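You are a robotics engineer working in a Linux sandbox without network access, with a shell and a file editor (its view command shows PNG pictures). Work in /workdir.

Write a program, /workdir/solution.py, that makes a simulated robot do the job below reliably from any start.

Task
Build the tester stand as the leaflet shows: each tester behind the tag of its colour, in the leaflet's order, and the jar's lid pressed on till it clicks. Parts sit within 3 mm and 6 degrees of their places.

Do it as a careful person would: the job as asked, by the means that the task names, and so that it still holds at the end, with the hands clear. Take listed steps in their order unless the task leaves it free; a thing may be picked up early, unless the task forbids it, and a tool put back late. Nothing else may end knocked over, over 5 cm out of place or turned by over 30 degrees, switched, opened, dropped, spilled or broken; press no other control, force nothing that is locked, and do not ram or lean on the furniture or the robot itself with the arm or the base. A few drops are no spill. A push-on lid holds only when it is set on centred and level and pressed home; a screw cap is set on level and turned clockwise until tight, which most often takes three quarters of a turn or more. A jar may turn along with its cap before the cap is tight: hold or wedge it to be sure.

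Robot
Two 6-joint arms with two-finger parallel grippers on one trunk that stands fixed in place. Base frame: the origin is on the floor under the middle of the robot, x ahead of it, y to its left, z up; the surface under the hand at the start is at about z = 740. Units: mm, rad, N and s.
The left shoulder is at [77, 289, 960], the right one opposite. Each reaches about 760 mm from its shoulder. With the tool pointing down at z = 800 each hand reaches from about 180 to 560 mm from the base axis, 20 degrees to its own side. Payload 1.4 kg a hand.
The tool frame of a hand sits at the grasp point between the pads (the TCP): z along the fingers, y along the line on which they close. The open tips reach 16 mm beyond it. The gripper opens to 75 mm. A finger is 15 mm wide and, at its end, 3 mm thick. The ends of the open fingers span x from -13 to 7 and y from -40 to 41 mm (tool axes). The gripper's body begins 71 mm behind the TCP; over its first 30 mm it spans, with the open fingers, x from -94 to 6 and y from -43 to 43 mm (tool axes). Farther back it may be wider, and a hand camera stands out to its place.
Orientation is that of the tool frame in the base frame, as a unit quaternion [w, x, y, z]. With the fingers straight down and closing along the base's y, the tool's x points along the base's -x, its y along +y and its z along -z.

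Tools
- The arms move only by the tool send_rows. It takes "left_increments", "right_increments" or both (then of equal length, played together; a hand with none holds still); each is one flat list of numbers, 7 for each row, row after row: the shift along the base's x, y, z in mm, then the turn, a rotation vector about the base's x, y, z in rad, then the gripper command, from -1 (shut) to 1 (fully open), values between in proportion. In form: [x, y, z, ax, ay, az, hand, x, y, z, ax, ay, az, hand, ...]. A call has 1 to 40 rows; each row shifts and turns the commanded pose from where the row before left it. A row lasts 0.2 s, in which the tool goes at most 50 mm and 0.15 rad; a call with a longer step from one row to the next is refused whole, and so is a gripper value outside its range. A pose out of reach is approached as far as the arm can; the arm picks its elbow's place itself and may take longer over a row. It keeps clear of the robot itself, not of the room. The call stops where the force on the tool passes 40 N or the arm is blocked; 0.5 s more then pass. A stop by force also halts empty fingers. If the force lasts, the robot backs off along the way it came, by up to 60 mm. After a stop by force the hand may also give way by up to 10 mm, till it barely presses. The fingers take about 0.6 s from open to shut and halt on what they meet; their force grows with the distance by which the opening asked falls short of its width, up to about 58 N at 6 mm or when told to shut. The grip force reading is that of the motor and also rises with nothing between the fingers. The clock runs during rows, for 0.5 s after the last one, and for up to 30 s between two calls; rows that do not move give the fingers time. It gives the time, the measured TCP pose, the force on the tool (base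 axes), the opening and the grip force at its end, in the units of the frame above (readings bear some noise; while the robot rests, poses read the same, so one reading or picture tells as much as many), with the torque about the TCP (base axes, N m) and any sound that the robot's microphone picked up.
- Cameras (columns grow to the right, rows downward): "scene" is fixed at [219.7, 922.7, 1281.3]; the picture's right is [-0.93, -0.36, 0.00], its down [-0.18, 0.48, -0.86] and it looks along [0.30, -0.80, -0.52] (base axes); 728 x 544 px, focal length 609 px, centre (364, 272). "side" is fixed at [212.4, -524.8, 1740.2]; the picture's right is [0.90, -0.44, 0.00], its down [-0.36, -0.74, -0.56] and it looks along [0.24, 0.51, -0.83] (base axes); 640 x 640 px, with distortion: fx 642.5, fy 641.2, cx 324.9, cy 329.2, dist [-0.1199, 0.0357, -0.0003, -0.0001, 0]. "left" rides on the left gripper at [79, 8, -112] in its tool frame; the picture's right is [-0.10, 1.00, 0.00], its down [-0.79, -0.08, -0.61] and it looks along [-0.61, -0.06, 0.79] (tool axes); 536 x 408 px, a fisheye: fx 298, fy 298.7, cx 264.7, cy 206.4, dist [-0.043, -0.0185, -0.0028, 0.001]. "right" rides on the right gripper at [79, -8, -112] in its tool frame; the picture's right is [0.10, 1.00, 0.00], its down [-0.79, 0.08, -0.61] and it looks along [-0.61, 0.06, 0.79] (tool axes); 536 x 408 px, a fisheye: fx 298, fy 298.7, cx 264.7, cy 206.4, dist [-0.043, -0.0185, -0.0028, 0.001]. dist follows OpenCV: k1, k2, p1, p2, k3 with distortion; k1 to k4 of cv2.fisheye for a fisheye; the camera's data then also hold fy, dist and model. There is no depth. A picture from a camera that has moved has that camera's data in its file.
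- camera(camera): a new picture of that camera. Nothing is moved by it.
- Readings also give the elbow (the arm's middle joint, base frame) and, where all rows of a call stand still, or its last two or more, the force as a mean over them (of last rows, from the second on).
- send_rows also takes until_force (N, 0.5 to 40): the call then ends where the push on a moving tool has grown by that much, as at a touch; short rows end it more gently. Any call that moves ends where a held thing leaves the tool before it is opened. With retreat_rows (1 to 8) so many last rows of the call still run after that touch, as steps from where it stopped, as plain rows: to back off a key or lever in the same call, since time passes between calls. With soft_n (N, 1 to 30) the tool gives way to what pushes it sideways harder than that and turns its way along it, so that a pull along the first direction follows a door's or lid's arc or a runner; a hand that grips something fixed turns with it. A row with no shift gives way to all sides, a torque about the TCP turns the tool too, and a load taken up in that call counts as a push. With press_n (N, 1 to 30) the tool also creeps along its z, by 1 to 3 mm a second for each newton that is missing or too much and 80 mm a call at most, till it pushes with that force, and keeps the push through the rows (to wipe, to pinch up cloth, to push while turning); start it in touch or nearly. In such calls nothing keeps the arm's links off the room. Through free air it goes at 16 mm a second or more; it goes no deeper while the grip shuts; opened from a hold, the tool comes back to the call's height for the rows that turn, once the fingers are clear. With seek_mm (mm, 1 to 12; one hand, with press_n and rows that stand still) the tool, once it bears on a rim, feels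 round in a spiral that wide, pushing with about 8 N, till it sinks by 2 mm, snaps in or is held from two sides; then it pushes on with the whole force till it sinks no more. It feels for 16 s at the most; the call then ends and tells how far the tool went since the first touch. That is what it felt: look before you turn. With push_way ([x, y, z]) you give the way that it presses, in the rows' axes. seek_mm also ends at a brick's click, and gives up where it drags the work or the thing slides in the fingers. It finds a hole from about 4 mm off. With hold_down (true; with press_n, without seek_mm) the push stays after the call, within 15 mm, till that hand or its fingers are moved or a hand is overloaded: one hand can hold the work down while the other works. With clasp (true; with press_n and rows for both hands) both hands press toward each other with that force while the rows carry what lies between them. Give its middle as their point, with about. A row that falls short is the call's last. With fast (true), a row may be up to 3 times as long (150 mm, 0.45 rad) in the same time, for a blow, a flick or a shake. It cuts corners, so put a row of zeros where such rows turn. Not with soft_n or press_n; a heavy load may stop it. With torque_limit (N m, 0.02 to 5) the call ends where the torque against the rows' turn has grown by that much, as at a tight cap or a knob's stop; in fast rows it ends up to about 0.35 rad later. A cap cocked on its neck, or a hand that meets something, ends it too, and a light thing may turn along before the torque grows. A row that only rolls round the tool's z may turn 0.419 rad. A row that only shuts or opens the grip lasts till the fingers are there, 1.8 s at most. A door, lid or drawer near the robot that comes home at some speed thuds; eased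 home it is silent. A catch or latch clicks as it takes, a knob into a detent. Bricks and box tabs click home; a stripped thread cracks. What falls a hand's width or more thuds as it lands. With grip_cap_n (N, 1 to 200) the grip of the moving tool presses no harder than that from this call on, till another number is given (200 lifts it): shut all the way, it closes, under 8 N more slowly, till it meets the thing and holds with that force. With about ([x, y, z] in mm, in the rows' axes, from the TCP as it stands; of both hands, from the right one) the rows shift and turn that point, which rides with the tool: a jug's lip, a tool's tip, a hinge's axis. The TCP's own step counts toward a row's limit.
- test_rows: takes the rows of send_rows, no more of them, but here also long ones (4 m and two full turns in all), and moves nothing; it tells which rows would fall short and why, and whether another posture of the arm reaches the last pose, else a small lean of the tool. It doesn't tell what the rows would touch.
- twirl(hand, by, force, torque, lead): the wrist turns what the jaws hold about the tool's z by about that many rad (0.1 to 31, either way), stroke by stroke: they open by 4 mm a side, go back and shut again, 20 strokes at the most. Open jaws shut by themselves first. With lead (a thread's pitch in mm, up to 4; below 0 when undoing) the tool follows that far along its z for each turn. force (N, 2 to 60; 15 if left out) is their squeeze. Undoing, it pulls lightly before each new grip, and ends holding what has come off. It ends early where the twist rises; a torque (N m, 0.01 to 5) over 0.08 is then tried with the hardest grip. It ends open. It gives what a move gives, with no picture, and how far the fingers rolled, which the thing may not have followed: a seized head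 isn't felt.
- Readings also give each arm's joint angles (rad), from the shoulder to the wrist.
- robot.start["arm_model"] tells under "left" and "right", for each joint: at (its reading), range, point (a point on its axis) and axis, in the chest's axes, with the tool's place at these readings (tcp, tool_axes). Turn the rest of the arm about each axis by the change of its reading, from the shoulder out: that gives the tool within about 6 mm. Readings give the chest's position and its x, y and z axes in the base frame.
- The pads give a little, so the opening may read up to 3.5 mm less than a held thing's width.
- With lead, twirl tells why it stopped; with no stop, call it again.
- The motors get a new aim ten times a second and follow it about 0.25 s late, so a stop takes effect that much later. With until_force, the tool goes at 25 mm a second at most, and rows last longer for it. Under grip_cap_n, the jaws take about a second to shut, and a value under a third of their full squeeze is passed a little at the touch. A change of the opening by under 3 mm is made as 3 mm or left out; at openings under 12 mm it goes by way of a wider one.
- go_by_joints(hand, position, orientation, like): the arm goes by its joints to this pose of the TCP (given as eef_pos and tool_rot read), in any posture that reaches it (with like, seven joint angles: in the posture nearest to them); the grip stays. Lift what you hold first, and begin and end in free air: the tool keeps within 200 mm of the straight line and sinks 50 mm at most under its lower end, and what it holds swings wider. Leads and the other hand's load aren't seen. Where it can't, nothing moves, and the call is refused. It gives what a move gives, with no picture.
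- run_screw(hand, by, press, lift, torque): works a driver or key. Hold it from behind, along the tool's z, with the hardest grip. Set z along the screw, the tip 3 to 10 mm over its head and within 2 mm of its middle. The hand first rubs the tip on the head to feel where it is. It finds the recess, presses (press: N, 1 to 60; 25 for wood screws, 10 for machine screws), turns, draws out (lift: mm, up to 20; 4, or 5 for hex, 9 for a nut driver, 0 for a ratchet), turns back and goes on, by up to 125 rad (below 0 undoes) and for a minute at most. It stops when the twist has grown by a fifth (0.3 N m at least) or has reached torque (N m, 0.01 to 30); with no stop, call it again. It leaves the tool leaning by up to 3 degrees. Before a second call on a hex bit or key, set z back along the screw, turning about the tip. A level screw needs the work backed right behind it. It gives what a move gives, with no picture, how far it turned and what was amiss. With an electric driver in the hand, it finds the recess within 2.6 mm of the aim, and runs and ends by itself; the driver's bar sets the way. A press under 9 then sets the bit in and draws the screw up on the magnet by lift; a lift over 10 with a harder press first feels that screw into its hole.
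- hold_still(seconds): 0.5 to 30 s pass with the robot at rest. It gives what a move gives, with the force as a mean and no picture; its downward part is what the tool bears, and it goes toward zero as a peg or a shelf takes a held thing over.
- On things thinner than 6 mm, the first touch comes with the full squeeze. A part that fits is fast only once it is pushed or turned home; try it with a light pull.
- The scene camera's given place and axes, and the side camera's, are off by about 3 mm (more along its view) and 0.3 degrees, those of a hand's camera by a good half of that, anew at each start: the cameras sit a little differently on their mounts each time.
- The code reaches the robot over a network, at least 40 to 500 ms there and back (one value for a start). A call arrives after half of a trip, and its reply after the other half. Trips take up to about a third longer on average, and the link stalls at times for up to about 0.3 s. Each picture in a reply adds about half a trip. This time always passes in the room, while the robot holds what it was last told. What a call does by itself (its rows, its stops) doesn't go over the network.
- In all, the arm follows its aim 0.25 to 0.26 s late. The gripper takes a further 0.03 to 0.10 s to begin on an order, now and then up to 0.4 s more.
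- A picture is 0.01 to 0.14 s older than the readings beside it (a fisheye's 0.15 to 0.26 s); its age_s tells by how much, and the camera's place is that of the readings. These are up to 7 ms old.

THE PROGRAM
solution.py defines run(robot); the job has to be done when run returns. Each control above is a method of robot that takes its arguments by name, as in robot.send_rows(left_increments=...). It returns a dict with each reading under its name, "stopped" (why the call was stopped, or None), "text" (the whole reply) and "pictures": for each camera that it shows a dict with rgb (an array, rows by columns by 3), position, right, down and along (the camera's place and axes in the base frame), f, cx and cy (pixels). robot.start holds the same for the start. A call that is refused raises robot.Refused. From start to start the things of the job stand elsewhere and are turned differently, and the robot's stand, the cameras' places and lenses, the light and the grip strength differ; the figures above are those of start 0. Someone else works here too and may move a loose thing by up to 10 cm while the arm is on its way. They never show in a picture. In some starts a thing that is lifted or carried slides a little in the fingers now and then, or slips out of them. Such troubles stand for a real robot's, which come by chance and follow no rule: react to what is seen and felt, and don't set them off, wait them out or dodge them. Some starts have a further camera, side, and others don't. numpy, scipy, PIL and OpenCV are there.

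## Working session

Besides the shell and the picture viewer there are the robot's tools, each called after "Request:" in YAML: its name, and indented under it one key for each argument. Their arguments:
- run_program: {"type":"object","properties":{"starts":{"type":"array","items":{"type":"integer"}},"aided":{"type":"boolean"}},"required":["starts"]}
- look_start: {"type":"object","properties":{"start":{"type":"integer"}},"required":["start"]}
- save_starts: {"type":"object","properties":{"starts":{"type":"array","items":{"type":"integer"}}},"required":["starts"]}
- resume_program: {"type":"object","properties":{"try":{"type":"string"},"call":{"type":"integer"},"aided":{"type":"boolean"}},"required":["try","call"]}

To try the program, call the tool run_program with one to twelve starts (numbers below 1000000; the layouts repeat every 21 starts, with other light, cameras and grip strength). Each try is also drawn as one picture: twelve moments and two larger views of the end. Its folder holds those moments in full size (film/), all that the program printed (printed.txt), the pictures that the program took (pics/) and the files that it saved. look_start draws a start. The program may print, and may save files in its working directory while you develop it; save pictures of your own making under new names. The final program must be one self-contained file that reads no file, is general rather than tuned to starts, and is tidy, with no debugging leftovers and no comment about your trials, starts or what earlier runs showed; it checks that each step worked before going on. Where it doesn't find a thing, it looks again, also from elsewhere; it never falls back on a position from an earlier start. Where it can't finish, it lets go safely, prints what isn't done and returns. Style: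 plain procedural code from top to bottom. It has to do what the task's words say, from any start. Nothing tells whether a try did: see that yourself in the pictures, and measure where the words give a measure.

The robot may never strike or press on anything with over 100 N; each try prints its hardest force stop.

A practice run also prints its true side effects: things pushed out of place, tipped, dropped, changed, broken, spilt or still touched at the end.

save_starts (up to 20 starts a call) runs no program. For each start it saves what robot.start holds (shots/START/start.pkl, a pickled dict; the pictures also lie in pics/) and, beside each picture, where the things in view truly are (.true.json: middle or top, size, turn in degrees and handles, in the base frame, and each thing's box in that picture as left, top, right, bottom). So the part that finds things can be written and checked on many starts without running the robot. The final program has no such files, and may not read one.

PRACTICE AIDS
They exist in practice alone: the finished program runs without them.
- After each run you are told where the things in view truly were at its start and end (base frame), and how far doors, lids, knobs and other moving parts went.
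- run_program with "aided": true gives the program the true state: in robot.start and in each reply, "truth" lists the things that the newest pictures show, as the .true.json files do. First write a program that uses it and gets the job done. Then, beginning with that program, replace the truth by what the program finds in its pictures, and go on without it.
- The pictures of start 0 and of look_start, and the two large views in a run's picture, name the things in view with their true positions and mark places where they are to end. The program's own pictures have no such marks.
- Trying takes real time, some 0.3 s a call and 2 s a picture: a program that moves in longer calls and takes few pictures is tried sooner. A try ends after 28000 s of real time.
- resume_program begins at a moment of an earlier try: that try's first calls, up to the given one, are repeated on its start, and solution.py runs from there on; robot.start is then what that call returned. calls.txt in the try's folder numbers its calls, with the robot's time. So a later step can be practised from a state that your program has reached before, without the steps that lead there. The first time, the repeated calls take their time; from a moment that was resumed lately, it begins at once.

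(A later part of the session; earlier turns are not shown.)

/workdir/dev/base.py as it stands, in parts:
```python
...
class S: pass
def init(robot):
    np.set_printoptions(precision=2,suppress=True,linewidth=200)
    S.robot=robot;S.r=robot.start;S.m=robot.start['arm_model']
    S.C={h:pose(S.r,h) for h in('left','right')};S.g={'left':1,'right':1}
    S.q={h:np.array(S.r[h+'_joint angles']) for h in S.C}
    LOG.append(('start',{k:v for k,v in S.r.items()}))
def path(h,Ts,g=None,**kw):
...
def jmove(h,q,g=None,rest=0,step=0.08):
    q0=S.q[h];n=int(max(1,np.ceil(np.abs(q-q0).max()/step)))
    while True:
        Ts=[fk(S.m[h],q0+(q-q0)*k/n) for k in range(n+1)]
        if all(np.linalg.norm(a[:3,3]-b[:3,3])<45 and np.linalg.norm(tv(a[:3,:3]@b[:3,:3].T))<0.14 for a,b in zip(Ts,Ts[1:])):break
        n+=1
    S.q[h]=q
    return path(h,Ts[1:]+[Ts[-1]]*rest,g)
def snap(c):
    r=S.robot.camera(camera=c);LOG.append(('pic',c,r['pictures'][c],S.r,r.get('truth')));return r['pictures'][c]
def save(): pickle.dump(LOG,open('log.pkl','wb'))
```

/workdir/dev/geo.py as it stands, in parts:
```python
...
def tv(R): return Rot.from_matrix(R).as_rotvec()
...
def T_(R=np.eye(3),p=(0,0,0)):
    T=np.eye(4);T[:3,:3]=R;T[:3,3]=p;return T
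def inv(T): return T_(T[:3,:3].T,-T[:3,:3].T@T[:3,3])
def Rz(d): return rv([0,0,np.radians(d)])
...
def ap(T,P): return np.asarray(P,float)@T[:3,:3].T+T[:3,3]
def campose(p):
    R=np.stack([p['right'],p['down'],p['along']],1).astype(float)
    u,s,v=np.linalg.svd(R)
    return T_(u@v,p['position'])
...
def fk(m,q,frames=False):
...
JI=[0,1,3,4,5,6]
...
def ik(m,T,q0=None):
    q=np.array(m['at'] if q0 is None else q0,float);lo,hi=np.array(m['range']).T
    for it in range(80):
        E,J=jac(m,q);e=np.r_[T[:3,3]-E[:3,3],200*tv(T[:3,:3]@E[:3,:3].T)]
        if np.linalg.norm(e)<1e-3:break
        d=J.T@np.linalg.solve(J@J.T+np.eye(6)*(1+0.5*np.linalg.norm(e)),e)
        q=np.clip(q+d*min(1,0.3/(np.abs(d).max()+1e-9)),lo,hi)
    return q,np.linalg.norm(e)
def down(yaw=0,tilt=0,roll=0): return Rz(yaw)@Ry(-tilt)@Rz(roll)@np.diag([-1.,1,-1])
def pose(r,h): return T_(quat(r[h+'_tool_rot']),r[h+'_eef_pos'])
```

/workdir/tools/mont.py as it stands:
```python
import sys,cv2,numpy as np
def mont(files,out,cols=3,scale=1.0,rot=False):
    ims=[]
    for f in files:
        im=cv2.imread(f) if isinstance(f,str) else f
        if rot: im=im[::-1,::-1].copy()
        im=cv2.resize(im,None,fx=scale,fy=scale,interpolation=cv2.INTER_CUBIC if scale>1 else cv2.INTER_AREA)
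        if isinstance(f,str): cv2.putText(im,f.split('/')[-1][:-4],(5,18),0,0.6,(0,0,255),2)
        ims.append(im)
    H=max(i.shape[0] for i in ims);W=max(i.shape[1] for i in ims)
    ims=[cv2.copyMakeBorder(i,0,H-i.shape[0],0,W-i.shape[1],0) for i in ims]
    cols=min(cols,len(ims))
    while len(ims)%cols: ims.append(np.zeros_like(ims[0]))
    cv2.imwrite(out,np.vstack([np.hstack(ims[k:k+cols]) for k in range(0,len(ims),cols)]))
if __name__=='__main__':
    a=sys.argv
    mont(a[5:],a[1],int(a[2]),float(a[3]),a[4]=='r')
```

View /workdir/viz/a.png

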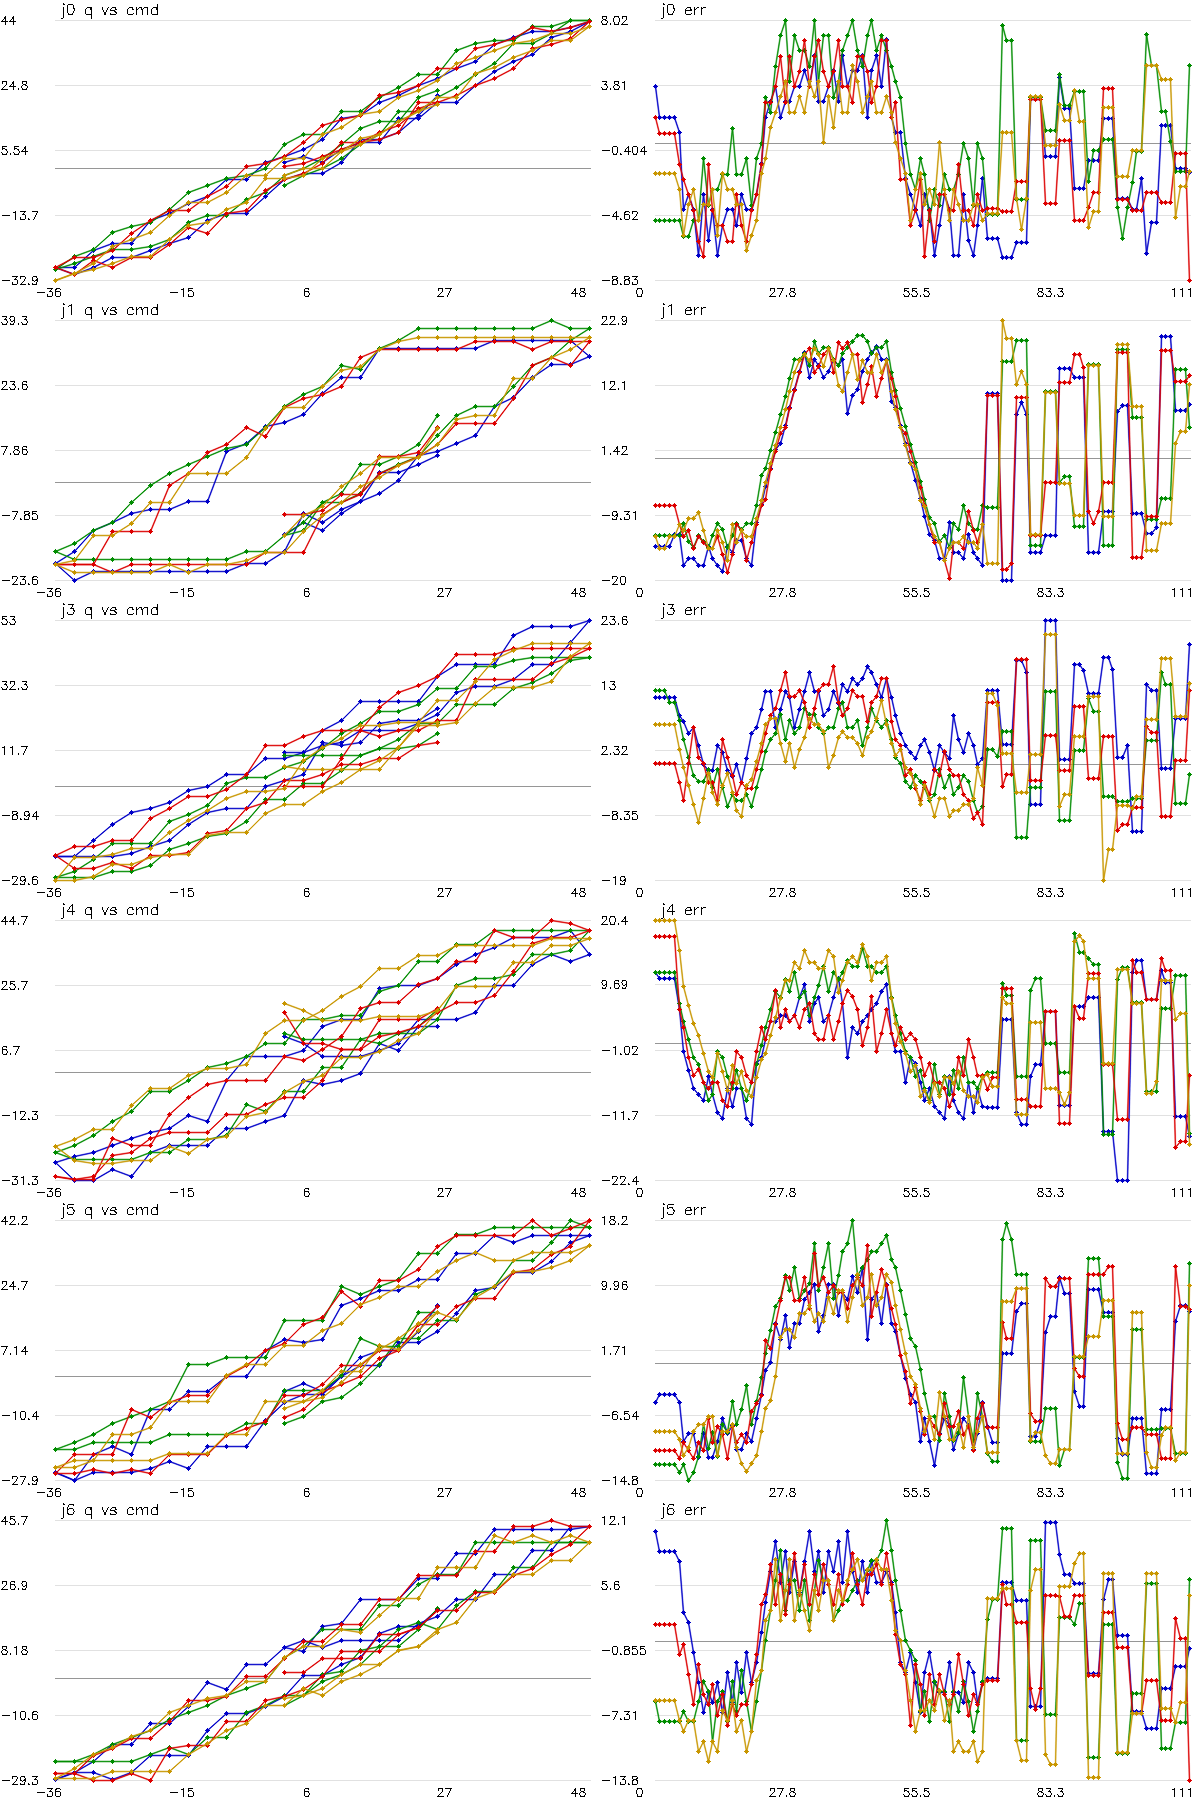

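```bash
cd /workdir; python3 - <<'E'
import sys;sys.path[:0]=['dev','tools']
from geo import *;from plot import *
import pickle
np.set_printoptions(precision=1,suppress=True,linewidth=200)
L=pickle.load(open(f'runs/006_start0/log.pkl','rb'));m=L[0][1]['arm_model'];h='left'
M=[l for l in L[1:] if l[1]==h]
q0=M[4][3]
for l in M[3:52]+M[69:90]:
    E=pose(l[4],h);q=ik(m[h],E,l[3])[0]
    print(((l[3]-q0)*1e3)[0].round(),((q-q0)*1e3)[JI],((q-l[3])*1e3)[JI],E[:3,3]-l[2][:3,3],l[4][h+'_contact_force'])
E
```

```text
0.0 [  1.8 -14.5  11.1  10.   -3.6  10.8] [  1.8 -14.5  11.1  10.   -3.6  10.8] [-5.1 -0.6  2.3] [-0.5, -0.1, -0.4]
0.0 [  1.7 -14.1  10.6  10.1  -3.6  10.7] [  1.7 -14.1  10.6  10.1  -3.6  10.7] [-5.  -0.6  2.3] [-1.5, 0.0, -0.1]
3.0 [ 2.8 -9.1  7.6 10.8 -2.2  9.7] [ -0.2 -12.1   4.6   7.8  -5.2   6.7] [-2.9 -0.4  3.3] [-2.0, 0.2, -0.8]
6.0 [  1.3 -12.8  13.8   3.7  -3.3  10.1] [ -4.7 -18.8   7.8  -2.3  -9.3   4.1] [-0.8  0.5  5.5] [1.9, 0.1, 0.4]
9.0 [ 5.3 -6.5 11.   7.3 -0.3  9.9] [ -3.7 -15.5   2.   -1.7  -9.3   0.9] [ 0.4 -0.1  5.8] [0.3, -1.1, 1.4]
12.0 [ 8.  -3.8 17.2  5.7  4.6 10.1] [ -4.  -15.8   5.2  -6.3  -7.4  -1.9] [0.8 0.4 5.1] [0.7, -0.6, 1.3]
15.0 [ 7.6 -1.1 16.5  7.8  3.5 10. ] [ -7.4 -16.1   1.5  -7.2 -11.5  -5. ] [2.2 0.9 6.2] [2.2, -0.7, 0.9]
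18.0 [14.1  0.3 20.5  6.2 10.2 11.6] [ -3.9 -17.7   2.5 -11.8  -7.8  -6.4] [ 2.9 -0.1  6.8] [0.2, 0.6, 0.4]
21.0 [14.2  7.4 16.5 17.5  9.  14.6] [ -6.8 -13.6  -4.5  -3.5 -12.   -6.4] [2.8 0.4 6.8] [-0.6, 0.3, 0.4]
24.0 [18.7  6.9 23.3 13.9 11.8 18.8] [ -5.3 -17.1  -0.7 -10.1 -12.2  -5.2] [ 3.3 -0.5  7.2] [-0.6, 0.7, 1.3]
27.0 [20.1 10.3 29.8 16.2 17.9 24. ] [ -6.9 -16.7   2.8 -10.8  -9.1  -3. ] [2.8 0.8 6.1] [-1.7, 0.4, -0.7]
30.0 [24.5  9.5 34.  15.9 21.6 21.9] [ -5.5 -20.5   4.  -14.1  -8.4  -8.1] [3.4 0.4 7.3] [-0.2, 1.4, 0.2]
33.0 [27.5 17.8 32.2 24.8 23.5 31.5] [ -5.5 -15.2  -0.8  -8.2  -9.5  -1.5] [ 3.  -0.1  6.3] [0.9, 0.8, 0.4]
36.0 [31.1 20.9 31.9 26.8 26.5 28.9] [ -4.9 -15.1  -4.1  -9.2  -9.5  -7.1] [ 4.1 -0.4  7.1] [2.0, 0.6, 1.1]
39.0 [34.3 27.  35.9 34.6 29.3 36.9] [ -4.7 -12.   -3.1  -4.4  -9.7  -2.1] [ 2.6 -0.3  5.5] [-0.8, 0.3, 0.0]
42.0 [37.6 26.9 40.8 32.5 31.2 38. ] [ -4.4 -15.1  -1.2  -9.5 -10.8  -4. ] [ 3.4 -0.8  6.3] [-1.2, 0.5, 0.8]
45.0 [40.1 29.4 44.1 34.7 36.3 44.4] [ -4.9 -15.6  -0.9 -10.3  -8.7  -0.6] [ 3.7 -0.5  6.3] [1.1, 0.4, 1.0]
48.0 [43.1 31.2 52.2 35.6 37.7 43.9] [ -4.9 -16.8   4.2 -12.4 -10.3  -4.1] [ 2.8 -0.3  5.4] [1.1, -0.8, 1.0]
45.0 [42.1 34.9 49.5 42.9 37.  41.5] [ -2.9 -10.1   4.5  -2.1  -8.   -3.5] [-0.2  0.   2.7] [-1.7, 1.0, -1.0]
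42.0 [40.2 33.8 50.5 40.9 37.6 43.4] [-1.8 -8.2  8.5 -1.1 -4.4  1.4] [-1.6  0.4  1. ] [-0.9, 0.4, -0.4]
39.0 [39.9 34.3 49.2 41.5 37.6 43.1] [ 0.9 -4.7 10.2  2.5 -1.4  4.1] [-3.3  0.2 -0.9] [-0.8, 0.5, -1.0]
36.0 [39.  35.2 44.4 41.6 38.7 43.9] [ 3.  -0.8  8.4  5.6  2.7  7.9] [-3.8 -0.1 -2. ] [-1.8, 0.6, 0.8]
33.0 [37.2 34.3 36.3 37.9 37.8 43.4] [ 4.2  1.3  3.3  4.9  4.8 10.4] [-2.4 -0.8 -1.5] [-1.4, 0.0, 0.2]
30.0 [32.4 32.1 39.1 33.4 33.1 34.9] [2.4 2.1 9.1 3.4 3.1 4.9] [-3.5  0.3 -3.3] [2.0, -1.2, 0.2]
27.0 [30.5 33.3 37.  32.2 33.4 34.8] [ 3.5  6.3 10.   5.2  6.4  7.8] [-4.4  0.5 -5.2] [-0.7, -0.7, -0.4]
24.0 [26.7 32.5 34.6 27.  25.8 27.4] [ 2.7  8.5 10.6  3.   1.8  3.4] [-4.2  0.1 -6.3] [-0.4, 0.3, -0.3]
21.0 [24.9 31.1 28.9 25.8 25.7 27.2] [ 3.9 10.1  7.9  4.8  4.7  6.2] [-3.9 -0.1 -6.2] [2.6, -0.2, 0.9]
18.0 [21.1 31.5 27.4 25.9 22.8 23.8] [ 3.1 13.5  9.4  7.9  4.8  5.8] [-5.1  0.6 -8.1] [1.0, -1.1, -1.5]
15.0 [18.7 30.9 28.2 23.  21.1 23.4] [ 3.7 15.9 13.2  8.   6.1  8.4] [ -6.2   0.7 -10.2] [0.5, 0.5, -1.0]
12.0 [15.5 26.  25.2 15.9 20.2 21.6] [ 3.5 14.  13.2  3.9  8.2  9.6] [-5.   0.8 -9.4] [0.3, -0.8, -0.2]
9.0 [13.6 26.6 19.2 17.1 20.1 15.4] [ 4.6 17.6 10.2  8.1 11.1  6.4] [ -5.3   1.  -10.1] [-0.5, -0.9, -0.9]
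6.0 [ 8.8 20.  19.9 12.5 11.6 15.4] [ 2.8 14.  13.9  6.5  5.6  9.4] [-5.8  0.8 -9.8] [2.0, -1.3, -0.5]
3.0 [ 6.  17.9 10.9  5.9  8.4  8.2] [ 3.  14.9  7.9  2.9  5.4  5.2] [-3.4  0.2 -8.4] [3.2, -0.4, 0.7]
-0.0 [ 4.2 13.3 10.5  5.1  9.8  9.9] [ 4.2 13.3 10.5  5.1  9.8  9.9] [-4.4  0.5 -8.6] [1.5, -0.5, -0.4]
-3.0 [ 2.2 12.8  8.4  4.9  6.8  2.3] [ 5.2 15.8 11.4  7.9  9.8  5.3] [ -5.4   0.5 -10. ] [-1.7, 0.6, -1.0]
-6.0 [-2.6  9.3  5.3  3.3  0.   4.3] [ 3.4 15.3 11.3  9.3  6.  10.3] [ -5.7   0.4 -10. ] [-0.5, 0.2, -0.7]
-9.0 [-3.1  8.1  1.6  0.3  0.7 -2.8] [ 5.9 17.1 10.6  9.3  9.7  6.2] [ -5.6   0.1 -10.5] [1.5, -1.2, -0.2]
-12.0 [ -8.8  -4.9   1.5 -15.1  -3.9  -2.8] [ 3.2  7.1 13.5 -3.1  8.1  9.2] [-2.9  0.2 -6.8] [1.1, -0.4, 0.2]
-15.0 [-10.   -2.6  -3.  -10.8  -3.9 -10. ] [ 5.  12.4 12.   4.2 11.1  5. ] [-4.4  0.4 -8.9] [0.7, 0.3, -1.2]
-18.0 [-13.9  -7.   -3.  -17.6  -8.9 -13.4] [ 4.1 11.  15.   0.4  9.1  4.6] [-4.1  0.4 -9.1] [2.5, -0.4, -0.5]
-21.0 [-16.1  -7.1  -5.6 -17.2  -8.5 -11.7] [ 4.9 13.9 15.4  3.8 12.5  9.3] [ -5.    0.6 -10.7] [0.8, -0.3, -0.9]
-24.0 [-23.6  -8.5  -8.3 -18.1 -22.7 -18.7] [ 0.4 15.5 15.7  5.9  1.3  5.3] [ -5.5   1.  -11.6] [-0.2, 0.3, -1.8]
-27.0 [-22.9 -10.  -12.1 -20.4 -18.9 -19. ] [ 4.1 17.  14.9  6.6  8.1  8. ] [ -5.6   0.4 -12.1] [-1.0, -0.5, -1.3]
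-30.0 [-23.8 -12.1 -16.2 -22.4 -19.9 -22. ] [ 6.2 17.9 13.8  7.6 10.1  8. ] [ -5.6  -0.2 -12.3] [-1.0, -0.5, -1.3]
-33.0 [-29.7 -17.5 -21.5 -26.  -27.8 -28.8] [ 3.3 15.5 11.5  7.   5.2  4.2] [ -4.7   0.2 -10.6] [2.1, -1.3, -0.4]
-36.0 [-29.5 -20.7 -20.  -28.1 -26.9 -28.9] [ 6.5 15.3 16.   7.9  9.1  7.1] [ -6.1  -0.4 -12. ] [0.6, -1.0, -1.0]
-33.0 [-31.4 -23.2 -22.3 -31.8 -27.1 -26.9] [ 1.6  9.8 10.7  1.2  5.9  6.1] [-2.9  0.6 -7.6] [-0.3, 0.3, -0.7]
-30.0 [-30.1 -21.8 -23.5 -31.9 -27.  -27.6] [-0.1  8.2  6.5 -1.9  3.   2.4] [-1.1  0.7 -5.4] [-0.7, 1.0, -1.0]
-27.0 [-26.5 -22.3 -22.6 -28.  -25.3 -28.4] [ 0.5  4.7  4.4 -1.   1.7 -1.4] [-0.9  0.3 -3.3] [-1.4, 0.5, -0.6]
33.0 [  26.4  -45.  -102.1   63.2   90.9   21.7] [ -6.5  10.3  13.9 -11.9  -8.1  -3.9] [ 0.3  1.7 -8.1] [-2.6, -0.2, -1.9]
33.0 [  25.5  -45.1 -102.7   63.4   88.7   21.2] [ -7.4  10.2  13.3 -11.8 -10.4  -4.4] [ 0.4  1.7 -7.9] [0.0, 0.6, -0.4]
33.0 [  25.7  -44.5 -104.3   64.4   88.8   21.4] [ -7.2  10.7  11.7 -10.7 -10.3  -4.2] [ 0.5  1.6 -7.7] [0.6, 0.4, -0.8]
55.0 [  47.6   -9.9   77.9 -115.8   89.1 -107. ] [ -7.5 -20.4   2.1   3.6   3.3   4.9] [0.4 3.6 7.8] [1.5, -0.6, 2.0]
55.0 [  47.3   -8.5   76.6 -114.    88.6 -107.1] [ -7.8 -19.    0.7   5.4   2.8   4.9] [0.3 3.7 7.5] [0.4, 0.4, 0.5]
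55.0 [  47.6   -8.7   77.2 -114.4   88.7 -106.8] [ -7.5 -19.2   1.4   4.9   2.9   5.1] [0.2 3.6 7.4] [0.1, 0.6, 0.2]
55.0 [  50.1  -69.2   24.7  -58.8  -11.4 -109.9] [ -5.    8.6  14.7 -10.8   7.1   3.3] [-0.1  3.4 -7.6] [-0.5, 0.6, -1.4]
55.0 [  49.7  -68.6   23.8  -58.6  -11.6 -110.2] [ -5.4   9.3  13.8 -10.5   7.    3. ] [ 0.1  3.5 -7.6] [0.1, 0.3, -0.4]
55.0 [  49.9  -70.4   26.4  -61.3  -11.1 -110.2] [ -5.2   7.5  16.5 -13.3   7.4   3. ] [ 0.1  3.5 -7.5] [-0.7, 0.4, -0.4]
-90.0 [-87.1  24.8  21.  -32.9 109.  107.5] [  3.1 -16.2  -6.7  -5.  -10.3  -7.9] [ 3.4 -3.3  8.6] [1.6, -1.2, 1.2]
-90.0 [-86.7  26.8  18.1 -29.3 110.9 109.8] [  3.4 -14.2  -9.6  -1.4  -8.5  -5.6] [ 3.3 -3.2  8.5] [-0.8, 0.5, -0.2]
-90.0 [-86.9  26.4  19.4 -30.3 110.8 109.6] [  3.2 -14.5  -8.3  -2.4  -8.5  -5.8] [ 3.2 -3.1  8.3] [0.0, 0.0, 1.2]
45.0 [ 43.2  24.   -4.6 -81.1  58.2  18.4] [ -1.4 -12.1  22.1   6.4   5.   12.4] [-6.3  2.8 -1.8] [-2.0, 0.6, -1.0]
45.0 [ 43.9  24.3  -5.4 -80.6  58.   17.1] [ -0.7 -11.9  21.3   6.9   4.9  11.1] [-6.3  2.5 -1.7] [-0.9, 1.0, -0.1]
45.0 [ 44.3  22.6  -2.7 -83.9  58.8  17.2] [ -0.2 -13.5  23.9   3.7   5.7  11.1] [-6.2  2.4 -1.6] [-1.2, 0.9, -0.5]
-46.0 [-41.6  11.6 105.5 -44.1  29.  -34.4] [  3.9  15.    1.3 -10.   11.9   8.4] [ 1.2 -0.2 -5.9] [-0.1, 0.2, -1.4]
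-46.0 [-43.2  10.8 106.2 -44.6  26.7 -35.6] [  2.4  14.2   2.  -10.4   9.5   7.1] [ 1.2  0.1 -5.8] [1.6, 0.2, -0.6]
-46.0 [-43.1  10.4 106.5 -44.4  26.7 -35.6] [  2.4  13.8   2.3 -10.2   9.5   7.2] [ 1.1  0.1 -5.7] [0.9, -0.5, 0.1]
23.0 [ 18.9 -23.9 109.  -58.5  24.5 -93.4] [-3.7 15.  15.3  7.  -5.1  6.4] [ -6.3   2.2 -10.7] [1.7, 0.4, -0.4]
23.0 [ 19.1 -23.8 108.8 -58.4  24.6 -93.2] [-3.5 15.1 15.2  7.  -5.   6.7] [ -6.3   2.1 -10.7] [1.5, -0.2, -0.3]
23.0 [ 19.5 -25.2 110.4 -60.5  25.  -93. ] [-3.2 13.7 16.7  5.  -4.5  6.8] [ -6.2   2.  -10.5] [-0.3, -0.9, -1.2]
```

```bash
cd /workdir; python3 - <<'E'
import sys;sys.path[:0]=['dev','tools']
from geo import *;from plot import *
import pickle
np.set_printoptions(precision=1,suppress=True,linewidth=200)
L=pickle.load(open(f'runs/006_start0/log.pkl','rb'));m=L[0][1]['arm_model'];h='left'
M=[l for l in L[1:] if l[1]==h]
q0=M[4][3]
for l in M[3:40]:
    E=pose(l[4],h);q=np.array(l[4][h+'_joint angles']);F=fk(m[h],q)
    print(((l[3]-q0)*1e3)[0].round(),((q-q0)*1e3)[JI].round(),1e3*tv(F[:3,:3]@E[:3,:3].T),E[:3,3]-l[2][:3,3],F[:3,3]-l[2][:3,3])
E
```

```text
0.0 [  2. -15.  11.  11.  -4.   9.] [ 0.4  0.6 -1.8] [-5.1 -0.6  2.3] [-5.2 -0.5  2.3]
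0.0 [  2. -13.  11.  11.  -4.   9.] [ 0.9  2.5 -1.8] [-5.  -0.6  2.3] [-5.3 -0.5  1.5]
3.0 [  4. -10.  11.   9.  -2.  11.] [0.  0.7 0.3] [-2.9 -0.4  3.3] [-3.3 -0.7  2.6]
6.0 [  2. -12.  13.   5.  -4.   9.] [ 0.2  1.6 -1.8] [-0.8  0.5  5.5] [-0.9  0.3  5.2]
9.0 [ 6. -8. 14.  5.  0. 11.] [-0.2 -0.8  0.6] [ 0.4 -0.1  5.8] [ 0.2 -0.2  5.4]
12.0 [ 8. -5. 18.  5.  3. 11.] [-2.  -0.6  0.5] [0.8 0.4 5.1] [0.8 0.2 5.2]
15.0 [ 8. -3. 18.  7.  3. 11.] [-1.  -1.   0.5] [2.2 0.9 6.2] [2.1 0.8 6.5]
18.0 [15.  0. 18.  9.  9. 11.] [-0.8  0.4 -1.6] [ 2.9 -0.1  6.8] [ 2.8 -0.5  7.3]
21.0 [15.  6. 20. 16.  9. 16.] [-0.2  0.7  0.7] [2.8 0.4 6.8] [2.3 0.3 6.2]
24.0 [20.  7. 23. 16. 12. 18.] [ 1.   1.9 -1.8] [ 3.3 -0.5  7.2] [ 2.9 -0.7  7.1]
27.0 [20.  9. 30. 16. 17. 23.] [-0.8 -0.9 -0.9] [2.8 0.8 6.1] [3.  0.8 6.4]
30.0 [25. 11. 32. 18. 23. 23.] [1.5 1.3 1.1] [3.4 0.4 7.3] [3.5 0.4 7.1]
33.0 [29. 18. 32. 26. 24. 30.] [ 1.4  1.2 -2.7] [ 3.  -0.1  6.3] [ 2.8 -0.3  6.1]
36.0 [32. 20. 34. 26. 28. 30.] [ 1.4 -0.   0.7] [ 4.1 -0.4  7.1] [ 3.8 -0.4  6.8]
39.0 [34. 25. 39. 32. 28. 37.] [-1.5 -0.9  0.3] [ 2.6 -0.3  5.5] [ 2.5 -0.3  5.3]
42.0 [39. 28. 39. 35. 31. 37.] [ 0.7  2.  -2.3] [ 3.4 -0.8  6.3] [ 3.1 -1.2  6.1]
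45.0 [41. 28. 46. 33. 36. 44.] [-0.4 -1.  -1.2] [ 3.7 -0.5  6.3] [ 3.6 -0.7  6.2]
48.0 [44. 30. 53. 35. 38. 44.] [ 0.1 -1.  -0.6] [ 2.8 -0.3  5.4] [ 2.7 -0.5  5.5]
45.0 [42. 34. 51. 42. 38. 43.] [ 0.7 -0.5  2. ] [-0.2  0.   2.7] [-0.2  0.3  2.5]
42.0 [41. 34. 51. 40. 38. 43.] [ 0.5 -0.1 -0.9] [-1.6  0.4  1. ] [-1.6  0.3  0.6]
39.0 [41. 34. 51. 40. 38. 43.] [ 0.5 -0.1 -0.9] [-3.3  0.2 -0.9] [-3.4 -0.1 -1.4]
36.0 [39. 34. 48. 40. 36. 43.] [-1.9  1.6 -1.2] [-3.8 -0.1 -2. ] [-4.4 -0.2 -2.6]
33.0 [37. 34. 39. 37. 38. 43.] [0.8 1.5 0. ] [-2.4 -0.8 -1.5] [-2.7 -0.4 -2.2]
30.0 [32. 32. 39. 35. 33. 36.] [0.2 1.4 1.6] [-3.5  0.3 -3.3] [-3.7  0.6 -3.4]
27.0 [30. 32. 39. 32. 33. 36.] [-0.4  0.6  1.7] [-4.4  0.5 -5.2] [-4.7  0.8 -5.4]
24.0 [27. 32. 35. 28. 26. 29.] [0.1 0.9 1.4] [-4.2  0.1 -6.3] [-4.5  0.2 -6.4]
21.0 [25. 32. 27. 26. 26. 29.] [-0.3 -0.8  1.9] [-3.9 -0.1 -6.2] [-3.4 -0.2 -6.3]
18.0 [22. 32. 27. 26. 23. 23.] [ 0.5  0.2 -1.4] [-5.1  0.6 -8.1] [-5.1  0.4 -8.4]
15.0 [20. 32. 27. 25. 23. 23.] [ 2.5  1.5 -1.1] [ -6.2   0.7 -10.2] [ -6.4   0.7 -10.5]
12.0 [16. 25. 27. 16. 21. 23.] [0.7 0.8 1.2] [-5.   0.8 -9.4] [-5.4  0.9 -9.6]
9.0 [15. 25. 21. 16. 19. 16.] [-1.3 -0.4 -1. ] [ -5.3   1.  -10.1] [ -5.6   0.4 -10.1]
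6.0 [ 9. 21. 18. 14. 10. 15.] [-1.2  1.  -0.8] [-5.8  0.8 -9.8] [-5.7  0.6 -9.9]
3.0 [ 6. 16. 11.  7.  9.  8.] [ 0.6 -0.7  0.2] [-3.4  0.2 -8.4] [-3.5  0.5 -7.9]
-0.0 [ 4. 14.  9.  5. 10.  9.] [ 0.4 -0.8 -0.5] [-4.4  0.5 -8.6] [-3.9  0.7 -8.6]
-3.0 [ 2. 13.  9.  5.  7.  4.] [-0.1  1.   2.1] [ -5.4   0.5 -10. ] [ -5.5   0.7 -10.5]
-6.0 [-3.  9.  4.  5.  0.  4.] [0.2 0.1 0.4] [ -5.7   0.4 -10. ] [-5.6  0.7 -9.7]
-9.0 [-3.  7.  4. -2.  0. -3.] [-0.7 -0.7 -0.3] [ -5.6   0.1 -10.5] [ -5.6   0.1 -10.9]
```

```bash
cd /workdir; cat > dev/e3.py <<'E'
def hand_pts():
    P=[(x,y,16) for x in(-13,7) for y in(-41,41)]+[(x,y,z) for x in(-94,-45,6) for y in(-50,0,50) for z in(-71,-101,-160,-240)]
    P+=[(79+a,b,-112+c) for a in(-5,25) for b in(-25,25) for c in(-20,15)]+[(40,0,-120),(-50,-41,-30),(-50,41,-30)]
    return np.array(P,float)
def clearance(T,truth):
    P=ap(T,hand_pts());c=(P[:,2]-775).min()
    c=min(c,((P-[735,0,740])@[-0.875,0,0.485]).min())
    for t in truth:
        L=np.abs((P-t['centre'])@Rz(t['yaw']))-np.array(t['size'])/2
        c=min(c,np.linalg.norm(np.maximum(L,0),axis=1).min())
    return c
def views(h,X,target,n,truth,rng,dist=(150,260)):
    out=[];b=np.array([60,300 if h=='left' else -300])
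    for _ in range(3000):
        tg=np.array(target,float)+rng.uniform(-25,25,3)*[1,1,0]
        az=np.degrees(np.arctan2(*(tg[:2]-b)[::-1]))
        R=down(az+rng.uniform(-25,25),rng.uniform(-15,50),rng.uniform(-95,95))
        if rng.random()<0.5:R=down(az+rng.uniform(-80,80),rng.uniform(-15,40))
        a=np.radians(rng.uniform(8,24));d=R@X[:3,:3]@[0,-np.sin(a),np.cos(a)]
        T=T_(R,tg-d*rng.uniform(*dist)-R@X[:3,3])
        if clearance(T,truth)<38 or T[0,3]<280:continue
        q,e=ik(S.m[h],T,S.q[h]);lo,hi=np.array(S.m[h]['range']).T
        if e>0.1 or q[3]<0.45 or ((q-lo)[JI]<0.06).any() or ((hi-q)[JI]<0.06).any():continue
        out.append((q,T))
        if len(out)==n:break
    return out
def visit(h,V,truth):
    while V:
        V.sort(key=lambda v:np.abs(v[0]-S.q[h]).sum());q,T=V.pop(0)
        if min(clearance(fk(S.m[h],S.q[h]+(q-S.q[h])*k),truth) for k in np.linspace(0,1,15))<30:
            for A in(S.C[h],T):
                qq=ik(S.m[h],A,q)[0];qq[1]-=0.4;jmove(h,qq)
        jmove(h,q,rest=1);snap(h)
def run(robot):
    init(robot);rng=np.random.default_rng(int(S.r['left_eef_pos'][0]))
    tr=S.r['truth'];get=lambda n:[t['centre'] for t in tr if n in t['name']]
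    X={h:inv(pose(S.r,h))@campose(S.r['pictures'][h]) for h in S.C}
    h='left'
    visit(h,views(h,X[h],get('plinth')[0],10,tr,rng),tr)
    for s in get('wooden'): visit(h,views(h,X[h],s,5,tr,rng,(150,220)),tr)
    visit(h,views(h,X[h],get('side')[0],9,tr,rng,(150,300)),tr)
    visit(h,views(h,X[h],np.array(get('name')[0])+[60,-70,0],6,tr,rng),tr)
    jmove(h,ik(S.m[h],T_(down(30,0),(300,450,1000)))[0]);snap('scene');snap('side')
    h='right'
    visit(h,views(h,X[h],get('plinth')[0],6,tr,rng),tr)
    visit(h,views(h,X[h],get('red tester')[0],7,tr,rng,(140,240)),tr)
    visit(h,views(h,X[h],(np.array(get('red tester')[0])+get('green scent')[0])/2,7,tr,rng,(140,200)),tr)
    visit(h,views(h,X[h],get('green scent')[0],6,tr,rng,(130,200)),tr)
    jmove(h,ik(S.m[h],T_(down(-30,0),(300,-480,1000)))[0]);snap('scene');snap('side')
    save()
E
cat dev/geo.py dev/base.py dev/e3.py > solution.py
```

```text
(no output)
```

Request:
run_program:
  starts: [1,4,13]
  aided: true

```text
start 1: the program ran to its end; ended at 210 s after 138 calls; force stops 0; side effects: none; picture: runs/007_start1/film.png
truly, at the start (base frame, mm): pink stone plinth middle [500.0, 124.0, 750.0], turned -5.0 degrees; stepped side middle [622.0, 446.0, 825.0], turned 2.0 degrees; stepped side middle [665.0, 447.0, 825.0], turned 2.0 degrees; wooden step middle [440.0, 386.0, 754.0], turned -88.0 degrees; wooden step middle [516.0, 388.0, 754.0], turned -88.0 degrees; name board middle [578.0, 390.0, 778.0], turned -88.0 degrees; red scent tag middle [473.0, -114.0, 763.0], turned -90.0 degrees; red tester middle [586.0, -185.0, 784.0], turned -90.0 degrees; orange scent tag middle [472.0, -254.0, 763.0], turned -90.0 degrees; orange tester middle [647.0, -115.0, 784.0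], turned -90.0 degrees; yellow scent tag middle [433.0, -114.0, 763.0], turned -90.0 degrees; yellow tester middle [646.0, -185.0, 784.0], turned -90.0 degrees; green scent tag middle [472.0, -184.0, 763.0], turned -90.0 degrees; green tester middle [586.0, -255.0, 784.0], turned -90.0 degrees; blue scent tag middle [432.0, -254.0, 763.0], turned -90.0 degrees; blue tester middle [646.0, -255.0, 784.0], turned -90.0 degrees
truly, at the end (base frame, mm): pink stone plinth middle [500.0, 124.0, 750.0], turned -5.0 degrees; stepped side middle [622.0, 446.0, 825.0], turned 2.0 degrees; stepped side middle [665.0, 447.0, 825.0], turned 2.0 degrees; wooden step middle [440.0, 386.0, 754.0], turned -88.0 degrees; wooden step middle [516.0, 388.0, 754.0], turned -88.0 degrees; name board middle [578.0, 390.0, 778.0], turned -88.0 degrees; red scent tag middle [473.0, -114.0, 763.0], turned -90.0 degrees; red tester middle [586.0, -185.0, 784.0], turned -90.0 degrees; orange scent tag middle [472.0, -254.0, 763.0], turned -90.0 degrees; orange tester middle [647.0, -115.0, 784.0], turned -90.0 degrees; yellow scent tag middle [433.0, -114.0, 763.0], turned -90.0 degrees; yellow tester middle [646.0, -185.0, 784.0], turned -90.0 degrees; green scent tag middle [472.0, -184.0, 763.0], turned -90.0 degrees; green tester middle [586.0, -255.0, 784.0], turned -90.0 degrees; blue scent tag middle [432.0, -254.0, 763.0], turned -90.0 degrees; blue tester middle [646.0, -255.0, 784.0], turned -90.0 degrees

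start 4: the program ran to its end; ended at 200 s after 130 calls; force stops 0; side effects: none; picture: runs/007_start4/film.png
truly, at the start (base frame, mm): pink stone plinth middle [544.0, 119.0, 750.0], turned 62.0 degrees; stepped side middle [614.0, 479.0, 825.0], turned 2.0 degrees; stepped side middle [657.0, 480.0, 825.0], turned 2.0 degrees; wooden step middle [292.0, 381.0, 748.0], turned 85.0 degrees; wooden step middle [509.0, 421.0, 754.0], turned -88.0 degrees; name board middle [571.0, 423.0, 778.0], turned -88.0 degrees; red scent tag middle [485.0, -169.0, 763.0], turned -88.0 degrees; red tester middle [601.0, -236.0, 784.0], turned -88.0 degrees; orange scent tag middle [490.0, -309.0, 763.0], turned -88.0 degrees; orange tester middle [659.0, -164.0, 784.0], turned -88.0 degrees; yellow scent tag middle [445.0, -171.0, 763.0], turned -88.0 degrees; yellow tester middle [661.0, -234.0, 784.0], turned -88.0 degrees; green scent tag middle [487.0, -239.0, 763.0], turned -88.0 degrees; green tester middle [604.0, -306.0, 784.0], turned -88.0 degrees; blue scent tag middle [450.0, -311.0, 763.0], turned -88.0 degrees; blue tester middle [664.0, -304.0, 784.0], turned -88.0 degrees
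truly, at the end (base frame, mm): pink stone plinth middle [544.0, 119.0, 750.0], turned 62.0 degrees; stepped side middle [614.0, 479.0, 825.0], turned 2.0 degrees; stepped side middle [657.0, 480.0, 825.0], turned 2.0 degrees; wooden step middle [292.0, 381.0, 748.0], turned 85.0 degrees; wooden step middle [509.0, 421.0, 754.0], turned -88.0 degrees; name board middle [571.0, 423.0, 778.0], turned -88.0 degrees; red scent tag middle [485.0, -169.0, 763.0], turned -88.0 degrees; red tester middle [601.0, -236.0, 784.0], turned -88.0 degrees; orange scent tag middle [490.0, -309.0, 763.0], turned -88.0 degrees; orange tester middle [659.0, -164.0, 784.0], turned -88.0 degrees; yellow scent tag middle [445.0, -171.0, 763.0], turned -88.0 degrees; yellow tester middle [661.0, -234.0, 784.0], turned -88.0 degrees; green scent tag middle [487.0, -239.0, 763.0], turned -88.0 degrees; green tester middle [604.0, -306.0, 784.0], turned -88.0 degrees; blue scent tag middle [450.0, -311.0, 763.0], turned -88.0 degrees; blue tester middle [664.0, -304.0, 784.0], turned -88.0 degrees

start 13: the program ran to its end; ended at 189 s after 132 calls; force stops 0; side effects: none; picture: runs/007_start13/film.png
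truly, at the start (base frame, mm): pink stone plinth middle [481.0, 27.0, 750.0], turned 179.0 degrees; stepped side middle [633.0, 417.0, 825.0], turned 0.0 degrees; stepped side middle [676.0, 417.0, 825.0], turned 0.0 degrees; wooden step middle [291.0, 267.0, 748.0], turned 105.0 degrees; wooden step middle [526.0, 363.0, 754.0], turned -90.0 degrees; name board middle [588.0, 362.0, 778.0], turned -90.0 degrees; red scent tag middle [475.0, -214.0, 763.0], turned -92.0 degrees; red tester middle [586.0, -289.0, 784.0], turned -92.0 degrees; orange scent tag middle [469.0, -354.0, 763.0], turned -92.0 degrees; orange tester middle [648.0, -221.0, 784.0], turned -92.0 degrees; yellow scent tag middle [435.0, -213.0, 763.0], turned -92.0 degrees; yellow tester middle [646.0, -291.0, 784.0], turned -92.0 degrees; green scent tag middle [472.0, -284.0, 763.0], turned -92.0 degrees; green tester middle [583.0, -359.0, 784.0], turned -92.0 degrees; blue scent tag middle [429.0, -353.0, 763.0], turned -92.0 degrees; blue tester middle [643.0, -361.0, 784.0], turned -92.0 degrees
truly, at the end (base frame, mm): pink stone plinth middle [481.0, 27.0, 750.0], turned 179.0 degrees; stepped side middle [633.0, 417.0, 825.0], turned 0.0 degrees; stepped side middle [676.0, 417.0, 825.0], turned 0.0 degrees; wooden step middle [291.0, 267.0, 748.0], turned 105.0 degrees; wooden step middle [526.0, 363.0, 754.0], turned -90.0 degrees; name board middle [588.0, 362.0, 778.0], turned -90.0 degrees; red scent tag middle [475.0, -214.0, 763.0], turned -92.0 degrees; red tester middle [586.0, -289.0, 784.0], turned -92.0 degrees; orange scent tag middle [469.0, -354.0, 763.0], turned -92.0 degrees; orange tester middle [648.0, -221.0, 784.0], turned -92.0 degrees; yellow scent tag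 middle [435.0, -213.0, 763.0], turned -92.0 degrees; yellow tester middle [646.0, -291.0, 784.0], turned -92.0 degrees; green scent tag middle [472.0, -284.0, 763.0], turned -92.0 degrees; green tester middle [583.0, -359.0, 784.0], turned -92.0 degrees; blue scent tag middle [429.0, -353.0, 763.0], turned -92.0 degrees; blue tester middle [643.0, -361.0, 784.0], turned -92.0 degrees
```

```bash
cd /workdir; cat runs/007*/printed.txt; ls runs/007_start1/pics/*.png | wc -l; python3 tools/mont.py viz/a.png 6 0.6 r $(ls runs/007_start1/pics/*_left.png | tail -n +2 | head -36)
```

```text
69
```

View /workdir/viz/a.png

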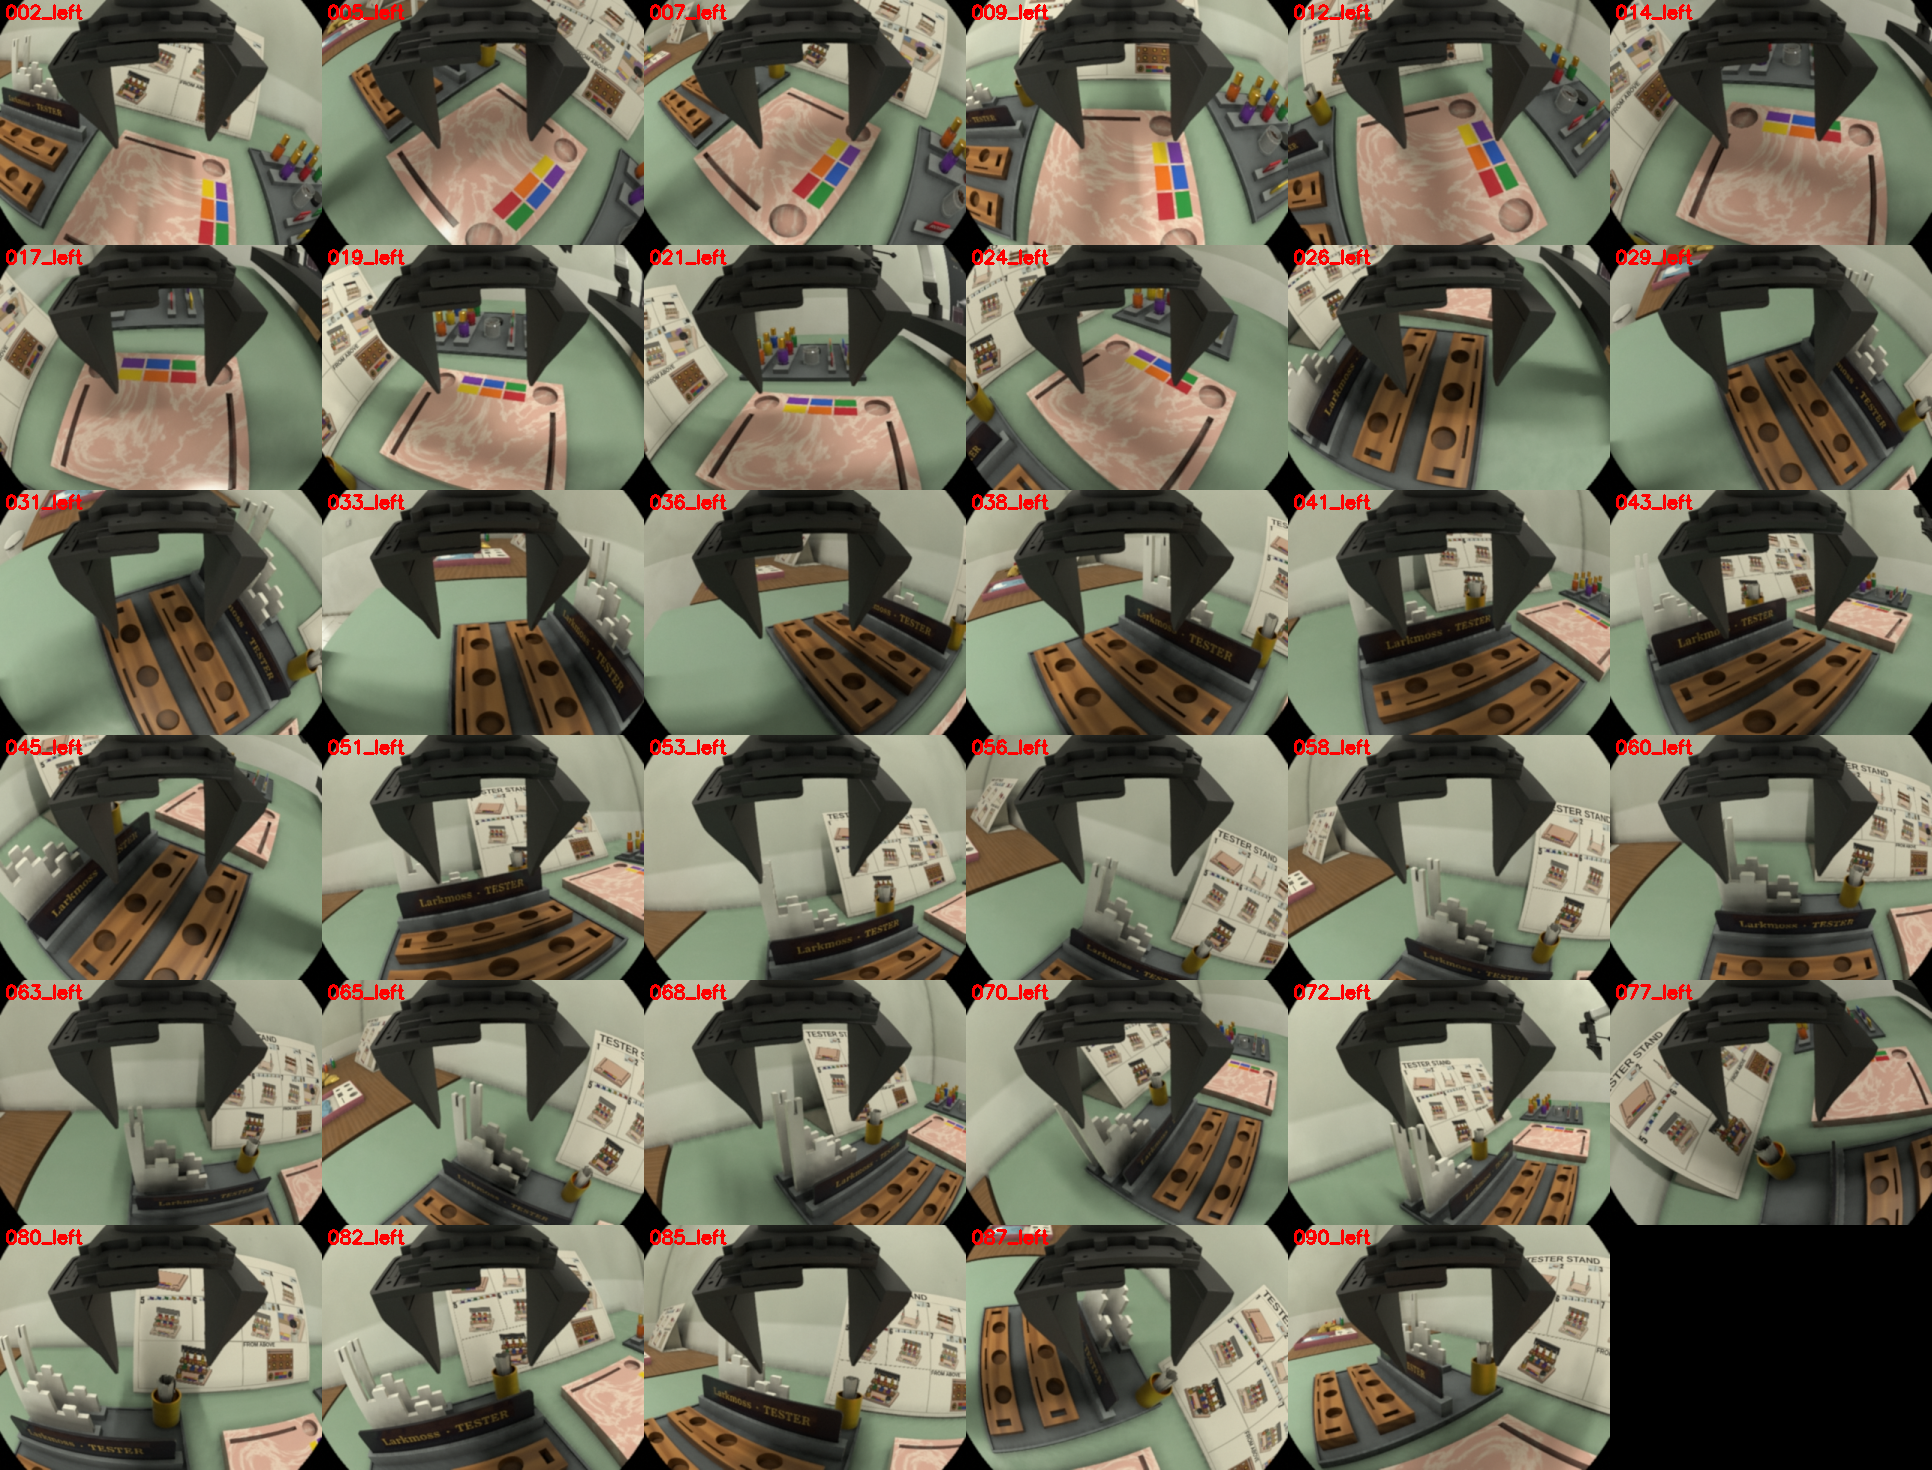

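```bash
cd /workdir; python3 tools/mont.py viz/a.png 6 0.6 r $(ls runs/007_start1/pics/*_right.png | tail -n +8 | head -18)
```

```text
(no output)
```

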